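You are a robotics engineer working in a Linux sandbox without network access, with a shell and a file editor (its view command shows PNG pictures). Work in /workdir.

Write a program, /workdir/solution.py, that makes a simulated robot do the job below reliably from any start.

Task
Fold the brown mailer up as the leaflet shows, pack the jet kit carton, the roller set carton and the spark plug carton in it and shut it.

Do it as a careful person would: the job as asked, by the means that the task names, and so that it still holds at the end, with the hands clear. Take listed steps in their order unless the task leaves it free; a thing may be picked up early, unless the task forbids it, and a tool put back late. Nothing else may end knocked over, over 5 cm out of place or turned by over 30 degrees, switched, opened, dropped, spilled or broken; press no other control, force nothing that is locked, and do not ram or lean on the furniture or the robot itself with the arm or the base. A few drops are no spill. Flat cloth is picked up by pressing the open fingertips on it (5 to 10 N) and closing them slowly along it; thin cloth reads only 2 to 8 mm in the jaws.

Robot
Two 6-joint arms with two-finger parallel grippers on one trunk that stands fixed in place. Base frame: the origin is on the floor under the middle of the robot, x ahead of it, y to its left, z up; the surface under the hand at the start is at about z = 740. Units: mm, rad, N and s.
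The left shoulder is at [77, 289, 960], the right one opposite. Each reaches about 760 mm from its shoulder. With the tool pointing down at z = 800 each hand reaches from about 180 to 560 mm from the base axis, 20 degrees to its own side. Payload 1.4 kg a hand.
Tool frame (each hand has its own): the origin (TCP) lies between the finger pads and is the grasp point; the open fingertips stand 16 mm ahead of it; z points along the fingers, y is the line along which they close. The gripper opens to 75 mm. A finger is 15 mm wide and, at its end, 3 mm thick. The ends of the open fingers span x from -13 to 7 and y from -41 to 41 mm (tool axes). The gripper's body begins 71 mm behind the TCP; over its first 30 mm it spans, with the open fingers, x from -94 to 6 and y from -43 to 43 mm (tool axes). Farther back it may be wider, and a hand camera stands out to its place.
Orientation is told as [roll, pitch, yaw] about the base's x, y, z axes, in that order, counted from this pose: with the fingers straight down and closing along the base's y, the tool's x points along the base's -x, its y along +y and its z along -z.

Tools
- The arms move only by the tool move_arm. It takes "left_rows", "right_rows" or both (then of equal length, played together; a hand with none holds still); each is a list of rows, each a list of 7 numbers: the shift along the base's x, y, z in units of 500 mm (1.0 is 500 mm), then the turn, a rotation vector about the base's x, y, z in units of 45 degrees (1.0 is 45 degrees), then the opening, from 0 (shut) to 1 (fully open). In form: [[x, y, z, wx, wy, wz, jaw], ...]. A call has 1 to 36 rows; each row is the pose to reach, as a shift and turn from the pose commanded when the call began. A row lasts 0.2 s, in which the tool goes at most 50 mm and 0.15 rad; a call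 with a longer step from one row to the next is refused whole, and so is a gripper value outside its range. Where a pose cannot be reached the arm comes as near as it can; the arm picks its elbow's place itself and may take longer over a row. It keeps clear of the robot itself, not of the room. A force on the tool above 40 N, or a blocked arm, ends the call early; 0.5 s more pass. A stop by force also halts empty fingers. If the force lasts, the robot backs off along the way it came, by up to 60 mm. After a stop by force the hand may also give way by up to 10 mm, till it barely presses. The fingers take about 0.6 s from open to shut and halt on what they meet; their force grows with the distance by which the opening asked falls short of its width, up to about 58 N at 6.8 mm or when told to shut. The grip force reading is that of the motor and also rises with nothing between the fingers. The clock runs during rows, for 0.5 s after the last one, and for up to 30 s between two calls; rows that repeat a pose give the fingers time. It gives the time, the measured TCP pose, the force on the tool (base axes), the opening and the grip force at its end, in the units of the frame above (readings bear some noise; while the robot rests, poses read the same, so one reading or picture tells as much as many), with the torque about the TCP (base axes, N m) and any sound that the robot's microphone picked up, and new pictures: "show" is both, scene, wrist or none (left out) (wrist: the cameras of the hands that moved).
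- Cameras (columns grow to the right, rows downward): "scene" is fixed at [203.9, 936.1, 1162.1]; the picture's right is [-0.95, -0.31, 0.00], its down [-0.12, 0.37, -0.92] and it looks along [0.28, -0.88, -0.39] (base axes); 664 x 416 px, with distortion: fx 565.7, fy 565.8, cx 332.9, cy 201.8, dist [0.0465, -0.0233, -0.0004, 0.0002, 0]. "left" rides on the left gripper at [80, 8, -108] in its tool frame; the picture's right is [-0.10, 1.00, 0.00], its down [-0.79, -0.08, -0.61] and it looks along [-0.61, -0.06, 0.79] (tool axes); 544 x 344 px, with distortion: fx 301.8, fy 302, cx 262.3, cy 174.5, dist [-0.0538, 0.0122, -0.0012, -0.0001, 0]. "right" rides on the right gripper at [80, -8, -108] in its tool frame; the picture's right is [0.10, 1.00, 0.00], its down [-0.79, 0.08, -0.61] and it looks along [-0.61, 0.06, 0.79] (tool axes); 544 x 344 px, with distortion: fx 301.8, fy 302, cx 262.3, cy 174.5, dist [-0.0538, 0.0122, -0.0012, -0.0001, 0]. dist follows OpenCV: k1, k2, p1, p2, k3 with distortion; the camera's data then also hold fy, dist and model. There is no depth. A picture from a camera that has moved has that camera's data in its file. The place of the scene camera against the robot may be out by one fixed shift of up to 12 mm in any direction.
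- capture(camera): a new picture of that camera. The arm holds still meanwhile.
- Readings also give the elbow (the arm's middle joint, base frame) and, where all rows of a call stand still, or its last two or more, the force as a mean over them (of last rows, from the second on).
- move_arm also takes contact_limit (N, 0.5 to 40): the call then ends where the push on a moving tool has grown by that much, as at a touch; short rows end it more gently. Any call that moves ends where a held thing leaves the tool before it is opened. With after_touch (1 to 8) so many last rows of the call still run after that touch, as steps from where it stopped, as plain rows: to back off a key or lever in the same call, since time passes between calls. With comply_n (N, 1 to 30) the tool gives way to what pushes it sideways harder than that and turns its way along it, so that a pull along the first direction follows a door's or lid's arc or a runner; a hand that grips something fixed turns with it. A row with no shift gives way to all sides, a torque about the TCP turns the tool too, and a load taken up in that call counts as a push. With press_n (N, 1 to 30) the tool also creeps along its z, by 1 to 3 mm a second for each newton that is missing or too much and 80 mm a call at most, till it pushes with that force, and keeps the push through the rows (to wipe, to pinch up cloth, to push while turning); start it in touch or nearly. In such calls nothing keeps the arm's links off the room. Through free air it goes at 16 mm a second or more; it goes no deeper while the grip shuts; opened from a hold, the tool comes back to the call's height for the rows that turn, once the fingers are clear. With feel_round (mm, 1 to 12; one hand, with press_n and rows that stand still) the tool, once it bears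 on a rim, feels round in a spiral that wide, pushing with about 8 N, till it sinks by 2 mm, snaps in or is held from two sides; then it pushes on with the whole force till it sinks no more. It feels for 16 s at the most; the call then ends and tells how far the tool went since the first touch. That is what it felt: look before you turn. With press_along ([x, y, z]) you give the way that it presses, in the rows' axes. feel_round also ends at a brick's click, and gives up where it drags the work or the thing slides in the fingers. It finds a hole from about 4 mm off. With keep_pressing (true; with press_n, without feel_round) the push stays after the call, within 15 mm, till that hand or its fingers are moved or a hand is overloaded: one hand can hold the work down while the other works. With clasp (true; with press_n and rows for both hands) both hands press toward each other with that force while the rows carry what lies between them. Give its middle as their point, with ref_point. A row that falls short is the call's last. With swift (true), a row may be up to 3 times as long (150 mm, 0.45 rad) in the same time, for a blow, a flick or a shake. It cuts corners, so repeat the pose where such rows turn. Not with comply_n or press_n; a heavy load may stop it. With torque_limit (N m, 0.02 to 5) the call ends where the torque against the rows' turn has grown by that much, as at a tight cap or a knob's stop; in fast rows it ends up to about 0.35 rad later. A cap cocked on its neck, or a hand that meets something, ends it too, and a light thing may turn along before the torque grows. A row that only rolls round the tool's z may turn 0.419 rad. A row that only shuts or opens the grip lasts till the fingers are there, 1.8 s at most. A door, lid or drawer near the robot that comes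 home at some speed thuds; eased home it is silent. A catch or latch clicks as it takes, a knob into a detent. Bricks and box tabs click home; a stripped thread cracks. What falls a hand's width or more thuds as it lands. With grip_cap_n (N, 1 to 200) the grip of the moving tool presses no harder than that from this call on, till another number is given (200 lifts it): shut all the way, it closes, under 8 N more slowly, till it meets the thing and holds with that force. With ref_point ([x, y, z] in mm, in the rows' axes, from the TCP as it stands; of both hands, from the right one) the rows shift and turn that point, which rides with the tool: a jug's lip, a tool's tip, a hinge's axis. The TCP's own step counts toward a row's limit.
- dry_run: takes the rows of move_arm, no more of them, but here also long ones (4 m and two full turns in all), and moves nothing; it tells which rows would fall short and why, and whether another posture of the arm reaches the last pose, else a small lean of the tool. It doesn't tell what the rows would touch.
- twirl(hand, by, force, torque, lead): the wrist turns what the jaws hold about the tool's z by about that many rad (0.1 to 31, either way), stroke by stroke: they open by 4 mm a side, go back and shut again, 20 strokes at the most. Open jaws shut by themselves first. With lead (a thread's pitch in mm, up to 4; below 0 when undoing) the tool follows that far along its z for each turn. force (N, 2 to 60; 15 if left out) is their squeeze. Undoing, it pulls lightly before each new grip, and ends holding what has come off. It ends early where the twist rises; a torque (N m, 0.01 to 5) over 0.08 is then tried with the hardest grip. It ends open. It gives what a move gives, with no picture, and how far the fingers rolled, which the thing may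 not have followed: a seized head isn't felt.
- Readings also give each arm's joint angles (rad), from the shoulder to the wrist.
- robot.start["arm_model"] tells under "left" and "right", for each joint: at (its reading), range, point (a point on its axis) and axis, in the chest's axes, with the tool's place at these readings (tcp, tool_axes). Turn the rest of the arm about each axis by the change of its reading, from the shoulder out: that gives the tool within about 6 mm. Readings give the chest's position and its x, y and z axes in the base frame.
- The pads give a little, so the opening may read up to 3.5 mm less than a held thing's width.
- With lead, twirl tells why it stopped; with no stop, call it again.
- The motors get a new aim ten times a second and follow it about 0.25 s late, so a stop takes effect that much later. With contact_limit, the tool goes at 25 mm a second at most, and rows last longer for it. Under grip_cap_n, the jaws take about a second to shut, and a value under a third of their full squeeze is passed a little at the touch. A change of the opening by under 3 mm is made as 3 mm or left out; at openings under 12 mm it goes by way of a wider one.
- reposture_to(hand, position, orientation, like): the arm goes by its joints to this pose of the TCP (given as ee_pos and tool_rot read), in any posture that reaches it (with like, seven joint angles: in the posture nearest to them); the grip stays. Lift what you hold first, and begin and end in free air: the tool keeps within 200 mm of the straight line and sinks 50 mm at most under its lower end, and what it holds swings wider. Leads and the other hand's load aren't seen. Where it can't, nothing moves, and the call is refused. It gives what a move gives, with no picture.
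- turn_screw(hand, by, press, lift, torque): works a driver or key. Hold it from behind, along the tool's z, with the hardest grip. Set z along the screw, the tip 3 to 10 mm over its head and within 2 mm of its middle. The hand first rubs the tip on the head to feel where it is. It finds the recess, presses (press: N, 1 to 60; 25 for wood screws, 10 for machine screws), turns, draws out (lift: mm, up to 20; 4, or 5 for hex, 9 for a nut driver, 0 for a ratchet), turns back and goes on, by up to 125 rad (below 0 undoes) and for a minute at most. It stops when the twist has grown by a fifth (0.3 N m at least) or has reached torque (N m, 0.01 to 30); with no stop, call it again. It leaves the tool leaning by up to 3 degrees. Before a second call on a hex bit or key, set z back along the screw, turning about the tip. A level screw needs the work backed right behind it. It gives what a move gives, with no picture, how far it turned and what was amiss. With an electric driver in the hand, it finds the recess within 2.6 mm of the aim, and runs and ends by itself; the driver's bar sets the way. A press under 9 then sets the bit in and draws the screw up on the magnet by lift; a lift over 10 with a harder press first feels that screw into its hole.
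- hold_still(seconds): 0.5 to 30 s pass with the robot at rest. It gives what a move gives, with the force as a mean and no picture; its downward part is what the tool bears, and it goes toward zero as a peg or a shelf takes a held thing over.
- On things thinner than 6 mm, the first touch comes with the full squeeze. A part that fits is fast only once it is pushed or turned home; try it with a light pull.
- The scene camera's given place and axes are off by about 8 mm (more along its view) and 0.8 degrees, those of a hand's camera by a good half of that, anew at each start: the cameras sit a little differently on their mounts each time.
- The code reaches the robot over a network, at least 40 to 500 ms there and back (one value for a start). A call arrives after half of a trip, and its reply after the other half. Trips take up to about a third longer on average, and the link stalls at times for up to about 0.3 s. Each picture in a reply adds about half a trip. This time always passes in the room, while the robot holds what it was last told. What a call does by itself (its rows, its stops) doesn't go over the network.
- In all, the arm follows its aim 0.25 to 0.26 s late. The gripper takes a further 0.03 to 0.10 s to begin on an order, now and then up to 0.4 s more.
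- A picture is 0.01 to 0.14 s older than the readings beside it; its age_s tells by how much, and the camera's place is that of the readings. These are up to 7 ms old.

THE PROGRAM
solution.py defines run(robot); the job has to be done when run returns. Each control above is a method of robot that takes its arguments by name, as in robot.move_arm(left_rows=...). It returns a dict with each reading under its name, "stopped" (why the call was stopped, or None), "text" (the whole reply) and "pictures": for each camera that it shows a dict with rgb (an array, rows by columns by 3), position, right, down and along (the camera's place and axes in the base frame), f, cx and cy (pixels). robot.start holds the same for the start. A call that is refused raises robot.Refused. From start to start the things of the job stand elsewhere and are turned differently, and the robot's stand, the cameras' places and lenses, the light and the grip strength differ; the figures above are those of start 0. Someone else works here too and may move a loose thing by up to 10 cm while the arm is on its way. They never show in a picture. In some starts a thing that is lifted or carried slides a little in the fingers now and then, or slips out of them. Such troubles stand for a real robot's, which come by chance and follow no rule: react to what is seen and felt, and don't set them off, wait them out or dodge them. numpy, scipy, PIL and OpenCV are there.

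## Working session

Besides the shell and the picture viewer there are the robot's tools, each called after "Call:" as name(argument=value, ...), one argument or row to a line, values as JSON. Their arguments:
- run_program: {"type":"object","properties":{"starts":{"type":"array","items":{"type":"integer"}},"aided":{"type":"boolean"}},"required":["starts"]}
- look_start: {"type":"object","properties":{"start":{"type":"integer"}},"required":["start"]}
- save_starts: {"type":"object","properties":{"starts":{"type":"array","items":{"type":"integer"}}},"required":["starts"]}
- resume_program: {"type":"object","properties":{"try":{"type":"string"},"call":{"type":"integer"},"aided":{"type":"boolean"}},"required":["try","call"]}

Start 0 reads:
time: 0.0
left_ee_pos: [316.5, 98.4, 953.0]
left_tool_rot: [0.009, 0.014, -0.002]
left_ft_force: [-0.2, 0.4, -0.1]
left_ft_torque: [0.01, 0.01, 0.01]
left_opening: 75.0
left_grip_force: 0.0
left_joint angles: [0.592, 0.363, 0.0, 1.504, 1.29, 1.571, 0.588]
left_elbow: [154.9, 236.9, 1207.1]
right_ee_pos: [329.3, -218.2, 956.7]
right_tool_rot: [0.0, 0.0, -0.002]
right_ft_force: [0.7, 0.0, -0.3]
right_ft_torque: [-0.03, 0.01, -0.02]
right_opening: 75.0
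right_grip_force: 0.0
right_joint angles: [0.255, 0.201, 0.0, 1.696, 1.244, 1.571, 0.257]
right_elbow: [130.2, -281.8, 1218.9]
chest position: [-0.1, -0.0, 960.0]
chest axes: [[1.0, -0.0001, 0.0], [0.0001, 1.0, 0.0], [0.0, 0.0, 1.0]]
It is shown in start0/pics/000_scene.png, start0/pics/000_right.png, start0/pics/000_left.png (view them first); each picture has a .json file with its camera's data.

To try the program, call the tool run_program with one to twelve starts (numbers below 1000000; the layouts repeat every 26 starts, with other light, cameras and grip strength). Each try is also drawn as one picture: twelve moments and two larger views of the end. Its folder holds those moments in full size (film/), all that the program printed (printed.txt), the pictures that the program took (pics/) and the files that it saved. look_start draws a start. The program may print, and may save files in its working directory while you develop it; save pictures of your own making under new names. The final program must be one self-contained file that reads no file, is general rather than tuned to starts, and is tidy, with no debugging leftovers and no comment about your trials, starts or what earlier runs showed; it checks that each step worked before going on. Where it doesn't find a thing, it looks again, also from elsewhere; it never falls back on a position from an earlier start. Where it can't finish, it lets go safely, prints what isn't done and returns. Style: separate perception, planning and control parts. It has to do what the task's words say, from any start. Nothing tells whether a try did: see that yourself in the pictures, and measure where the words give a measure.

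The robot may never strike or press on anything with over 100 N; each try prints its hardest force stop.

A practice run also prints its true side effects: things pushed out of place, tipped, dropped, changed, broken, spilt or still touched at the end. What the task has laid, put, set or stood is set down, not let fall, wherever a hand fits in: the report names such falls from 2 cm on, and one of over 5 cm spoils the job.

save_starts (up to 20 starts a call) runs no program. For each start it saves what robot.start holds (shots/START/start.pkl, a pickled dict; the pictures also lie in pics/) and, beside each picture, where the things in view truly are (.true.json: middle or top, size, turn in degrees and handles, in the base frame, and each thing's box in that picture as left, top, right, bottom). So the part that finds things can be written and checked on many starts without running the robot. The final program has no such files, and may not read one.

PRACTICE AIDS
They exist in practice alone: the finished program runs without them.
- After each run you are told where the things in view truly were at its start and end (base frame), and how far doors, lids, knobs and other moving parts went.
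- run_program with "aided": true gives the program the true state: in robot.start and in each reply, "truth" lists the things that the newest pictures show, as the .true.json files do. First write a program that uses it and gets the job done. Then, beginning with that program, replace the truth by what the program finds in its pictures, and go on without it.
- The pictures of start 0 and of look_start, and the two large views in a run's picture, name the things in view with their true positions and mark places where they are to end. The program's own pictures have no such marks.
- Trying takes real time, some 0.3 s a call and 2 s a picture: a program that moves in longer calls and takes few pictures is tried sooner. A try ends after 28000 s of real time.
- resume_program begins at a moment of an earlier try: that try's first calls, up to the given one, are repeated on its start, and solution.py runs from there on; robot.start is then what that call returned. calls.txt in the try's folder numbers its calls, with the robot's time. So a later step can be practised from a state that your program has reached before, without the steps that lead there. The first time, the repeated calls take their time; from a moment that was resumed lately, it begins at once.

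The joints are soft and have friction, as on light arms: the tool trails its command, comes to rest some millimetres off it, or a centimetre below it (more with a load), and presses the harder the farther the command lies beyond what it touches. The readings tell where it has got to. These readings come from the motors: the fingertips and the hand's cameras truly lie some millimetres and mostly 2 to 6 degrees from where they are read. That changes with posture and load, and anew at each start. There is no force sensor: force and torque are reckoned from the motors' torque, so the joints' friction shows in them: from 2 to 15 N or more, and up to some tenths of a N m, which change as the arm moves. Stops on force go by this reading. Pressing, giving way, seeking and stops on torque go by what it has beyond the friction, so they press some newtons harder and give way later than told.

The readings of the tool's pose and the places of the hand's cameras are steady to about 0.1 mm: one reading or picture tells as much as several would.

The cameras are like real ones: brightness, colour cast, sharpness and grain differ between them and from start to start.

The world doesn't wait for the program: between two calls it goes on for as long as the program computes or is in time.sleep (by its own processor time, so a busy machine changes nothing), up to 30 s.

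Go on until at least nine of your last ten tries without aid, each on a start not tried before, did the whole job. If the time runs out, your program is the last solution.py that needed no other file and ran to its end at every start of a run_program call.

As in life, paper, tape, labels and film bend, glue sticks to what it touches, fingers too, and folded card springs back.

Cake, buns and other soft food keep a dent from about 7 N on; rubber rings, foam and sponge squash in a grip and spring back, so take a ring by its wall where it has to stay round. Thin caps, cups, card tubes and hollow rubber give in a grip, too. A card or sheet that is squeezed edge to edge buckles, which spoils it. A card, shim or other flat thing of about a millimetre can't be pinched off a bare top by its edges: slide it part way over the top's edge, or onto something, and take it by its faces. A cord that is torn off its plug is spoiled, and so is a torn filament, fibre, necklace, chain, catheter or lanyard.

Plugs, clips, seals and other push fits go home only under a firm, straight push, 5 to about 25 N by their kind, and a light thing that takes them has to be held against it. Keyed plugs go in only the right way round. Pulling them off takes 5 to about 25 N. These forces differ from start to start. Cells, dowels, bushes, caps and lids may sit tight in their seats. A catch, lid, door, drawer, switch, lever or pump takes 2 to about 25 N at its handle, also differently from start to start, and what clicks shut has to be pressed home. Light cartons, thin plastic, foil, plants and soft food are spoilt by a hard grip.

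```bash
cd /workdir && ls -laR . | head -60 && cat start0/pics/*.json; nproc; free -g; python3 -V; pip list 2>/dev/null
```

```text
.:
total 16
drwxr-xr-x  4 agent agent 4096 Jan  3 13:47 .
drwxr-xr-x 22 root  root  4096 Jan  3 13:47 ..
drwxr-xr-x  2 agent agent 4096 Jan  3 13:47 pics
drwxr-xr-x  3 agent agent 4096 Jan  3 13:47 start0

./pics:
total 8
drwxr-xr-x 2 agent agent 4096 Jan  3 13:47 .
drwxr-xr-x 4 agent agent 4096 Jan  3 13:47 ..

./start0:
total 12
drwxr-xr-x 3 agent agent 4096 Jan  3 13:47 .
drwxr-xr-x 4 agent agent 4096 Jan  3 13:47 ..
drwxr-xr-x 2 agent agent 4096 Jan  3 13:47 pics

./start0/pics:
total 932
drwxr-xr-x 2 agent agent   4096 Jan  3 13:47 .
drwxr-xr-x 3 agent agent   4096 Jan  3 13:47 ..
-rw-r--r-- 1 agent agent    273 Jan  1  1970 000_left.json
-rw-r--r-- 1 agent agent 219061 Jan  1  1970 000_left.png
-rw-r--r-- 1 agent agent    276 Jan  1  1970 000_right.json
-rw-r--r-- 1 agent agent 285584 Jan  1  1970 000_right.png
-rw-r--r-- 1 agent agent    274 Jan  1  1970 000_scene.json
-rw-r--r-- 1 agent agent 425150 Jan  1  1970 000_scene.png
{"position": [237.5, 105.9, 1061.9], "right": [0.0995, 0.995, 0.006], "down": [0.7951, -0.0831, 0.6009], "along": [0.5984, -0.055, -0.7994], "f": 301.8, "cx": 262.3, "cy": 174.5, "fy": 302.0, "dist": [-0.0538, 0.0122, -0.0012, -0.0001, 0], "model": "radial", "age_s": 0.03}{"position": [251.0, -225.6, 1064.9], "right": [-0.0957, 0.9954, -0.0007], "down": [0.7872, 0.0762, 0.612], "along": [0.6092, 0.058, -0.7909], "f": 301.8, "cx": 262.3, "cy": 174.5, "fy": 302.0, "dist": [-0.0538, 0.0122, -0.0012, -0.0001, 0], "model": "radial", "age_s": 0.036}{"position": [203.9, 936.1, 1162.1], "right": [-0.9516, -0.3073, 0.0], "down": [-0.1204, 0.3729, -0.92], "along": [0.2827, -0.8755, -0.3918], "f": 565.7, "cx": 332.9, "cy":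 201.8, "fy": 565.8, "dist": [0.0465, -0.0233, -0.0004, 0.0002, 0], "model": "radial", "age_s": 0.028}2
               total        used        free      shared  buff/cache   available
Mem:               3           0           3           0           0           3
Swap:              0           0           0
Python 3.13.15
```

View /workdir/start0/pics/000_scene.png

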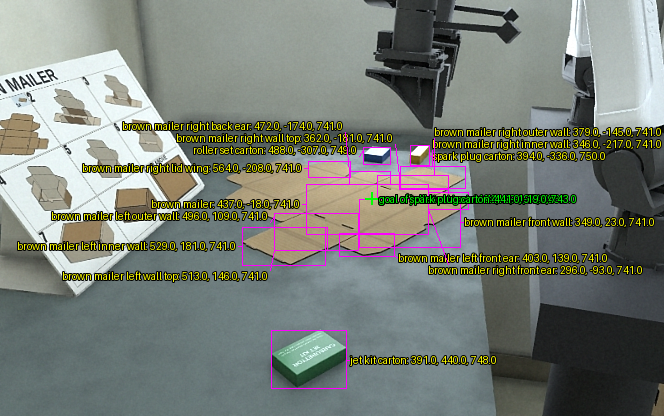

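View /workdir/start0/pics/000_right.png

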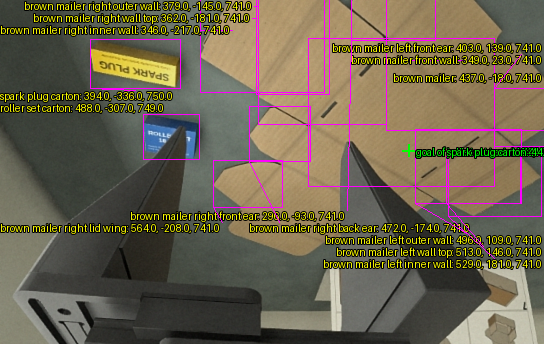

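View /workdir/start0/pics/000_left.png

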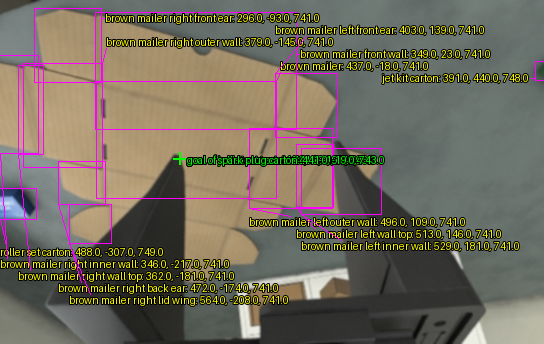

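Call:
save_starts(
  starts=[0,1,2,3,4,5,6,7,8,9,10,11,12],
)

```text
shots/0: start.pkl, pics/000_scene.true.json, pics/000_right.true.json, pics/000_left.true.json
shots/1: start.pkl, pics/000_scene.true.json, pics/000_right.true.json, pics/000_left.true.json
shots/2: start.pkl, pics/000_scene.true.json, pics/000_right.true.json, pics/000_left.true.json
shots/3: start.pkl, pics/000_scene.true.json, pics/000_right.true.json, pics/000_left.true.json
shots/4: start.pkl, pics/000_scene.true.json, pics/000_right.true.json, pics/000_left.true.json
shots/5: start.pkl, pics/000_scene.true.json, pics/000_right.true.json, pics/000_left.true.json
shots/6: start.pkl, pics/000_scene.true.json, pics/000_right.true.json, pics/000_left.true.json
shots/7: start.pkl, pics/000_scene.true.json, pics/000_right.true.json, pics/000_left.true.json
shots/8: start.pkl, pics/000_scene.true.json, pics/000_right.true.json, pics/000_left.true.json
shots/9: start.pkl, pics/000_scene.true.json, pics/000_right.true.json, pics/000_left.true.json
shots/10: start.pkl, pics/000_scene.true.json, pics/000_right.true.json, pics/000_left.true.json
shots/11: start.pkl, pics/000_scene.true.json, pics/000_right.true.json, pics/000_left.true.json
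shots/12: start.pkl, pics/000_scene.true.json, pics/000_right.true.json, pics/000_left.true.json
```

```bash
cd /workdir && ls -R shots | head -40; ls pics | head; python3 -c "
import numpy, scipy, cv2, PIL; print(numpy.__version__, scipy.__version__, cv2.__version__, PIL.__version__)
import matplotlib"
```

```text
shots:
0
1
10
11
12
2
3
4
5
6
7
8
9

shots/0:
pics
start.pkl

shots/0/pics:
000_left.json
000_left.png
000_left.true.json
000_right.json
000_right.png
000_right.true.json
000_scene.json
000_scene.png
000_scene.true.json

shots/1:
pics
start.pkl

shots/1/pics:
000_left.json
000_left.png
000_left.true.json
000_right.json
000_right.png
2.3.5 1.16.1 4.12.0 12.3.0
Traceback (most recent call last):
  File "<string>", line 3, in <module>
    import matplotlib
ModuleNotFoundError: No module named 'matplotlib'
```

```bash
cd /workdir && for f in shots/0/pics/*.true.json; do echo $f; cat $f; echo; done; python3 -c "
import pickle
d=pickle.load(open('shots/0/start.pkl','rb'))
for k,v in d.items():
    if k=='pictures':
        for c,p in v.items(): print(c,{a:(b if a!='rgb' else b.shape) for a,b in p.items()})
    else: print(k,v)
"
```

```text
shots/0/pics/000_left.true.json
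{"time_s": 0.0, "things": [{"name": "brown mailer", "centre": [437.0, -18.0, 741.0], "size": [206.0, 123.0, 3.0], "yaw": -115.0, "tilt": 0, "foot_top_z": [740.0, 743.0], "box": [96, 81, 276, 198]}, {"name": "jet kit carton", "centre": [391.0, 440.0, 748.0], "size": [70.0, 46.0, 17.0], "yaw": 58.0, "tilt": 0, "foot_top_z": [740.0, 757.0], "box": [535, 61, 547, 80]}, {"name": "brown mailer inside", "top": [441.0, -19.0, 743.0], "size": [162.0, 96.0], "yaw": -115.0}, {"name": "roller set carton", "centre": [488.0, -307.0, 749.0], "size": [62.0, 44.0, 19.0], "yaw": 85.0, "tilt": 0, "foot_top_z": [740.0, 759.0], "box": [-24, 188, 36, 219]}, {"name": "spark plug carton", "centre": [394.0, -336.0, 750.0], "size": [84.0, 24.0, 21.0], "yaw": -95.0, "tilt": 0, "foot_top_z": [740.0, 761.0]}, {"name": "brown mailer right inner wall", "centre": [346.0, -217.0, 741.0], "handles": [[334.0, -242.0, 741.0]], "moves": "turns", "axis": [-0.91, 0.42, 0.0], "pivot": [361.0, -184.0, 741.0], "now": 0.0, "shut_open": [90.0, 0.0], "box": [-24, 55, 38, 153]}, {"name": "brown mailer right wall top", "centre": [362.0, -181.0, 741.0], "moves": "turns", "axis": [-0.91, 0.42, 0.0], "pivot": [364.0, -178.0, 741.0], "now": 0.0, "shut_open": [90.0, 0.0], "box": [18, 65, 43, 154]}, {"name": "brown mailer front wall", "centre": [349.0, 23.0, 741.0], "moves": "turns", "axis": [0.42, 0.91, 0.0], "pivot": [381.0, 8.0, 741.0], "now": 0.0, "shut_open": [90.0, 0.0], "box": [95, 12, 296, 129]}, {"name": "brown mailer right outer wall", "centre": [379.0, -145.0, 741.0], "moves": "turns", "axis": [-0.91, 0.42, 0.0], "pivot": [394.0, -112.0, 741.0], "now": 0.0, "shut_open": [90.0, 0.0], "box": [23, 63, 102, 167]}, {"name": "brown mailer left front ear", "centre": [403.0, 139.0, 741.0], "handles": [[416.0, 157.0, 741.0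]], "moves": "turns", "axis": [0.91, -0.42, 0.0], "pivot": [389.0, 114.0, 741.0], "now": -0.0, "shut_open": [90.0, 0.0], "box": [275, 73, 337, 137]}, {"name": "brown mailer right front ear", "centre": [296.0, -93.0, 741.0], "handles": [[291.0, -115.0, 741.0]], "moves": "turns", "axis": [-0.91, 0.42, 0.0], "pivot": [306.0, -67.0, 741.0], "now": -0.0, "shut_open": [90.0, 0.0], "box": [34, 8, 101, 82]}, {"name": "brown mailer right back ear", "centre": [472.0, -174.0, 741.0], "handles": [[459.0, -192.0, 741.0]], "moves": "turns", "axis": [-0.91, 0.42, 0.0], "pivot": [485.0, -150.0, 741.0], "now": 0.0, "shut_open": [90.0, 0.0], "box": [58, 161, 105, 204]}, {"name": "brown mailer left outer wall", "centre": [496.0, 109.0, 741.0], "moves": "turns", "axis": [0.91, -0.42, 0.0], "pivot": [481.0, 76.0, 741.0], "now": 0.0, "shut_open": [90.0, 0.0], "box": [249, 128, 332, 208]}, {"name": "brown mailer left wall top", "centre": [513.0, 146.0, 741.0], "moves": "turns", "axis": [0.91, -0.42, 0.0], "pivot": [511.0, 142.0, 741.0], "now": 0.0, "shut_open": [90.0, 0.0], "box": [296, 144, 333, 207]}, {"name": "brown mailer left inner wall", "centre": [529.0, 181.0, 741.0], "handles": [[541.0, 207.0, 741.0]], "moves": "turns", "axis": [0.91, -0.42, 0.0], "pivot": [514.0, 149.0, 741.0], "now": 0.0, "shut_open": [90.0, 0.0], "box": [301, 148, 381, 214]}, {"name": "brown mailer right lid wing", "centre": [564.0, -208.0, 741.0], "handles": [[563.0, -239.0, 741.0]], "moves": "turns", "axis": [-0.91, 0.42, 0.0], "pivot": [574.0, -182.0, 741.0], "now": 0.0, "shut_open": [90.0, 0.0], "box": [69, 204, 111, 243]}]}
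shots/0/pics/000_right.true.json
{"time_s": 0.0, "things": [{"name": "brown mailer", "centre": [437.0, -18.0, 741.0], "size": [206.0, 123.0, 3.0], "yaw": -115.0, "tilt": 0, "foot_top_z": [740.0, 743.0], "box": [308, 38, 494, 186]}, {"name": "jet kit carton", "centre": [391.0, 440.0, 748.0], "size": [70.0, 46.0, 17.0], "yaw": 58.0, "tilt": 0, "foot_top_z": [740.0, 757.0]}, {"name": "brown mailer inside", "top": [441.0, -19.0, 743.0], "size": [162.0, 96.0], "yaw": -115.0}, {"name": "roller set carton", "centre": [488.0, -307.0, 749.0], "size": [62.0, 44.0, 19.0], "yaw": 85.0, "tilt": 0, "foot_top_z": [740.0, 759.0], "box": [143, 114, 199, 159]}, {"name": "spark plug carton", "centre": [394.0, -336.0, 750.0], "size": [84.0, 24.0, 21.0], "yaw": -95.0, "tilt": 0, "foot_top_z": [740.0, 761.0], "box": [90, 39, 180, 88]}, {"name": "brown mailer right inner wall", "centre": [346.0, -217.0, 741.0], "handles": [[334.0, -242.0, 741.0]], "moves": "turns", "axis": [-0.91, 0.42, 0.0], "pivot": [361.0, -184.0, 741.0], "now": 0.0, "shut_open": [90.0, 0.0], "box": [200, -11, 324, 92]}, {"name": "brown mailer right wall top", "centre": [362.0, -181.0, 741.0], "moves": "turns", "axis": [-0.91, 0.42, 0.0], "pivot": [364.0, -178.0, 741.0], "now": 0.0, "shut_open": [90.0, 0.0], "box": [256, -5, 329, 94]}, {"name": "brown mailer front wall", "centre": [349.0, 23.0, 741.0], "moves": "turns", "axis": [0.42, 0.91, 0.0], "pivot": [381.0, 8.0, 741.0], "now": 0.0, "shut_open": [90.0, 0.0], "box": [386, -10, 548, 130]}, {"name": "brown mailer right outer wall", "centre": [379.0, -145.0, 741.0], "moves": "turns", "axis": [-0.91, 0.42, 0.0], "pivot": [394.0, -112.0, 741.0], "now": 0.0, "shut_open": [90.0, 0.0], "box": [258, -7, 386, 124]}, {"name": "brown mailer left front ear", "centre": [403.0, 139.0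, 741.0], "handles": [[416.0, 157.0, 741.0]], "moves": "turns", "axis": [0.91, -0.42, 0.0], "pivot": [389.0, 114.0, 741.0], "now": -0.0, "shut_open": [90.0, 0.0], "box": [494, 88, 548, 146]}, {"name": "brown mailer right front ear", "centre": [296.0, -93.0, 741.0], "handles": [[291.0, -115.0, 741.0]], "moves": "turns", "axis": [-0.91, 0.42, 0.0], "pivot": [306.0, -67.0, 741.0], "now": -0.0, "shut_open": [90.0, 0.0], "box": [351, -11, 435, 40]}, {"name": "brown mailer right back ear", "centre": [472.0, -174.0, 741.0], "handles": [[459.0, -192.0, 741.0]], "moves": "turns", "axis": [-0.91, 0.42, 0.0], "pivot": [485.0, -150.0, 741.0], "now": 0.0, "shut_open": [90.0, 0.0], "box": [249, 106, 310, 161]}, {"name": "brown mailer left outer wall", "centre": [496.0, 109.0, 741.0], "moves": "turns", "axis": [0.91, -0.42, 0.0], "pivot": [481.0, 76.0, 741.0], "now": 0.0, "shut_open": [90.0, 0.0], "box": [415, 129, 521, 203]}, {"name": "brown mailer left wall top", "centre": [513.0, 146.0, 741.0], "moves": "turns", "axis": [0.91, -0.42, 0.0], "pivot": [511.0, 142.0, 741.0], "now": 0.0, "shut_open": [90.0, 0.0], "box": [446, 155, 520, 203]}, {"name": "brown mailer left inner wall", "centre": [529.0, 181.0, 741.0], "handles": [[541.0, 207.0, 741.0]], "moves": "turns", "axis": [0.91, -0.42, 0.0], "pivot": [514.0, 149.0, 741.0], "now": 0.0, "shut_open": [90.0, 0.0], "box": [448, 156, 541, 216]}, {"name": "brown mailer right lid wing", "centre": [564.0, -208.0, 741.0], "handles": [[563.0, -239.0, 741.0]], "moves": "turns", "axis": [-0.91, 0.42, 0.0], "pivot": [574.0, -182.0, 741.0], "now": 0.0, "shut_open": [90.0, 0.0], "box": [213, 160, 282, 207]}]}
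shots/0/pics/000_scene.true.json
{"time_s": 0.0, "things": [{"name": "brown mailer", "centre": [437.0, -18.0, 741.0], "size": [206.0, 123.0, 3.0], "yaw": -115.0, "tilt": 0, "foot_top_z": [740.0, 743.0], "box": [306, 184, 428, 234]}, {"name": "jet kit carton", "centre": [391.0, 440.0, 748.0], "size": [70.0, 46.0, 17.0], "yaw": 58.0, "tilt": 0, "foot_top_z": [740.0, 757.0], "box": [271, 330, 346, 388]}, {"name": "brown mailer inside", "top": [441.0, -19.0, 743.0], "size": [162.0, 96.0], "yaw": -115.0}, {"name": "roller set carton", "centre": [488.0, -307.0, 749.0], "size": [62.0, 44.0, 19.0], "yaw": 85.0, "tilt": 0, "foot_top_z": [740.0, 759.0], "box": [363, 147, 390, 164]}, {"name": "spark plug carton", "centre": [394.0, -336.0, 750.0], "size": [84.0, 24.0, 21.0], "yaw": -95.0, "tilt": 0, "foot_top_z": [740.0, 761.0], "box": [410, 145, 429, 165]}, {"name": "brown mailer right inner wall", "centre": [346.0, -217.0, 741.0], "handles": [[334.0, -242.0, 741.0]], "moves": "turns", "axis": [-0.91, 0.42, 0.0], "pivot": [361.0, -184.0, 741.0], "now": 0.0, "shut_open": [90.0, 0.0], "box": [400, 166, 465, 188]}, {"name": "brown mailer right wall top", "centre": [362.0, -181.0, 741.0], "moves": "turns", "axis": [-0.91, 0.42, 0.0], "pivot": [364.0, -178.0, 741.0], "now": 0.0, "shut_open": [90.0, 0.0], "box": [399, 175, 448, 189]}, {"name": "brown mailer front wall", "centre": [349.0, 23.0, 741.0], "moves": "turns", "axis": [0.42, 0.91, 0.0], "pivot": [381.0, 8.0, 741.0], "now": 0.0, "shut_open": [90.0, 0.0], "box": [359, 199, 460, 247]}, {"name": "brown mailer right outer wall", "centre": [379.0, -145.0, 741.0], "moves": "turns", "axis": [-0.91, 0.42, 0.0], "pivot": [394.0, -112.0, 741.0], "now": 0.0, "shut_open": [90.0, 0.0], "box": [377, 175, 448, 199]}, {"name": "brown mailer left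 front ear", "centre": [403.0, 139.0, 741.0], "handles": [[416.0, 157.0, 741.0]], "moves": "turns", "axis": [0.91, -0.42, 0.0], "pivot": [389.0, 114.0, 741.0], "now": -0.0, "shut_open": [90.0, 0.0], "box": [339, 233, 394, 256]}, {"name": "brown mailer right front ear", "centre": [296.0, -93.0, 741.0], "handles": [[291.0, -115.0, 741.0]], "moves": "turns", "axis": [-0.91, 0.42, 0.0], "pivot": [306.0, -67.0, 741.0], "now": -0.0, "shut_open": [90.0, 0.0], "box": [428, 192, 468, 209]}, {"name": "brown mailer right back ear", "centre": [472.0, -174.0, 741.0], "handles": [[459.0, -192.0, 741.0]], "moves": "turns", "axis": [-0.91, 0.42, 0.0], "pivot": [485.0, -150.0, 741.0], "now": 0.0, "shut_open": [90.0, 0.0], "box": [349, 171, 390, 184]}, {"name": "brown mailer left outer wall", "centre": [496.0, 109.0, 741.0], "moves": "turns", "axis": [0.91, -0.42, 0.0], "pivot": [481.0, 76.0, 741.0], "now": 0.0, "shut_open": [90.0, 0.0], "box": [274, 213, 358, 250]}, {"name": "brown mailer left wall top", "centre": [513.0, 146.0, 741.0], "moves": "turns", "axis": [0.91, -0.42, 0.0], "pivot": [511.0, 142.0, 741.0], "now": 0.0, "shut_open": [90.0, 0.0], "box": [274, 227, 327, 250]}, {"name": "brown mailer left inner wall", "centre": [529.0, 181.0, 741.0], "handles": [[541.0, 207.0, 741.0]], "moves": "turns", "axis": [0.91, -0.42, 0.0], "pivot": [514.0, 149.0, 741.0], "now": 0.0, "shut_open": [90.0, 0.0], "box": [242, 227, 325, 265]}, {"name": "brown mailer right lid wing", "centre": [564.0, -208.0, 741.0], "handles": [[563.0, -239.0, 741.0]], "moves": "turns", "axis": [-0.91, 0.42, 0.0], "pivot": [574.0, -182.0, 741.0], "now": 0.0, "shut_open": [90.0, 0.0], "box": [308, 161, 350, 177]}]}
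stopped None
text time: 0.0
left_ee_pos: [316.5, 98.4, 953.0]
left_tool_rot: [0.009, 0.014, -0.002]
left_ft_force: [-0.2, 0.4, -0.1]
left_ft_torque: [0.01, 0.01, 0.01]
left_opening: 75.0
left_grip_force: 0.0
left_joint angles: [0.592, 0.363, 0.0, 1.504, 1.29, 1.571, 0.588]
left_elbow: [154.9, 236.9, 1207.1]
right_ee_pos: [329.3, -218.2, 956.7]
right_tool_rot: [0.0, 0.0, -0.002]
right_ft_force: [0.7, 0.0, -0.3]
right_ft_torque: [-0.03, 0.01, -0.02]
right_opening: 75.0
right_grip_force: 0.0
right_joint angles: [0.255, 0.201, 0.0, 1.696, 1.244, 1.571, 0.257]
right_elbow: [130.2, -281.8, 1218.9]
chest position: [-0.1, -0.0, 960.0]
chest axes: [[1.0, -0.0001, 0.0], [0.0001, 1.0, 0.0], [0.0, 0.0, 1.0]]
time 0.0
left_ee_pos [316.5, 98.4, 953.0]
left_tool_rot [0.009, 0.014, -0.002]
left_ft_force [-0.2, 0.4, -0.1]
left_ft_torque [0.01, 0.01, 0.01]
left_opening 75.0
left_grip_force 0.0
left_joint angles [0.592, 0.363, 0.0, 1.504, 1.29, 1.571, 0.588]
left_elbow [154.9, 236.9, 1207.1]
right_ee_pos [329.3, -218.2, 956.7]
right_tool_rot [0.0, 0.0, -0.002]
right_ft_force [0.7, 0.0, -0.3]
right_ft_torque [-0.03, 0.01, -0.02]
right_opening 75.0
right_grip_force 0.0
right_joint angles [0.255, 0.201, 0.0, 1.696, 1.244, 1.571, 0.257]
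right_elbow [130.2, -281.8, 1218.9]
chest position [-0.1, -0.0, 960.0]
chest axes [[1.0, -0.0001, 0.0], [0.0001, 1.0, 0.0], [0.0, 0.0, 1.0]]
scene {'position': array([ 203.9,  936.1, 1162.1]), 'right': array([-0.9516, -0.3073,  0.    ]), 'down': array([-0.1204,  0.3729, -0.92  ]), 'along': array([ 0.2827, -0.8755, -0.3918]), 'f': 565.7, 'cx': 332.9, 'cy': 201.8, 'fy': 565.8, 'dist': array([ 0.0465, -0.0233, -0.0004,  0.0002,  0.    ]), 'model': 'radial', 'age_s': 0.028, 'rgb': (416, 664, 3)}
right {'position': array([ 251. , -225.6, 1064.9]), 'right': array([-9.570e-02,  9.954e-01, -7.000e-04]), 'down': array([0.7872, 0.0762, 0.612 ]), 'along': array([ 0.6092,  0.058 , -0.7909]), 'f': 301.8, 'cx': 262.3, 'cy': 174.5, 'fy': 302.0, 'dist': array([-0.0538,  0.0122, -0.0012, -0.0001,  0.    ]), 'model': 'radial', 'age_s': 0.036, 'rgb': (344, 544, 3)}
left {'position': array([ 237.5,  105.9, 1061.9]), 'right': array([0.0995, 0.995 , 0.006 ]), 'down': array([ 0.7951, -0.0831,  0.6009]), 'along': array([ 0.5984, -0.055 , -0.7994]), 'f': 301.8, 'cx': 262.3, 'cy': 174.5, 'fy': 302.0, 'dist': array([-0.0538,  0.0122, -0.0012, -0.0001,  0.    ]), 'model': 'radial', 'age_s': 0.03, 'rgb': (344, 544, 3)}
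arm_model {'left': {'at': [0.59079, 0.3632, 0.0, 1.50395, 1.2905, 1.57027, 0.5887], 'range': [[-2.58309, 3.01942], [-1.53589, 2.05949], [0.0, 0.0], [0.03491, 3.05433], [-1.53589, 1.53589], [0.03491, 3.10669], [-2.05949, 2.05949]], 'point': [[60.0, 300.0, -40.9], [76.6, 288.8, 0.0], [76.6, 288.8, 0.0], [154.5, 236.6, 246.8], [363.6, 96.3, 232.6], [395.5, 75.0, 158.0], [362.2, 97.3, 123.4]], 'axis': [[0.0, 0.0, -1.0], [0.5571, 0.8305, 0.0], [0.0, 0.0, 0.0], [0.5571, 0.8305, 0.0], [0.5571, 0.8305, 0.0], [0.8303, -0.557, -0.0159], [0.0134, -0.0084, 0.9999]], 'slides': [False, False, False, False, False, False, False], 'tcp': [316.4, 98.5, -7.0], 'tool_axes': [[-0.9999, 0.0021, 0.0135], [0.0023, 1.0, 0.0084], [-0.0134, 0.0084, -0.9999]]}, 'right': {'at': [0.25499, 0.20001, 0.0, 1.69733, 1.24425, 1.57027, 0.25709], 'range': [[-2.58309, 3.01942], [-1.53589, 2.05949], [0.0, 0.0], [0.03491, 3.05433], [-1.53589, 1.53589], [0.03491, 3.10669], [-2.05949, 2.05949]], 'point': [[60.0, -300.0, -40.9], [79.3, -294.9, 0.0], [79.3, -294.9, 0.0], [130.1, -281.7, 258.7], [373.3, -218.3, 237.0], [411.5, -208.4, 163.0], [373.3, -218.3, 127.7]], 'axis': [[0.0, 0.0, 1.0], [-0.2523, 0.9676, 0.0], [0.0, 0.0, 0.0], [-0.2523, 0.9676, 0.0], [-0.2523, 0.9676, 0.0], [-0.9677, -0.2523, -0.0001], [0.0, 0.0006, -1.0]], 'slides': [False, False, False, False, False, False, False], 'tcp': [329.3, -218.1, -3.3], 'tool_axes': [[-1.0, 0.002, 0.0], [0.002, 1.0, 0.0006], [0.0, 0.0006, -1.0]]}}
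```

```bash
cd /workdir && mkdir -p tmp && python3 -c "
import cv2,numpy as np
for cam in ['scene','left','right']:
    ims=[cv2.imread(f'shots/{i}/pics/000_{cam}.png') for i in range(12)]
    ims=[cv2.resize(i,(ims[0].shape[1],ims[0].shape[0])) for i in ims]
    m=np.vstack([np.hstack(ims[r*3:r*3+3]) for r in range(4)])
    cv2.imwrite(f'tmp/m_{cam}.png',m)
"
```

```text
(no output)
```

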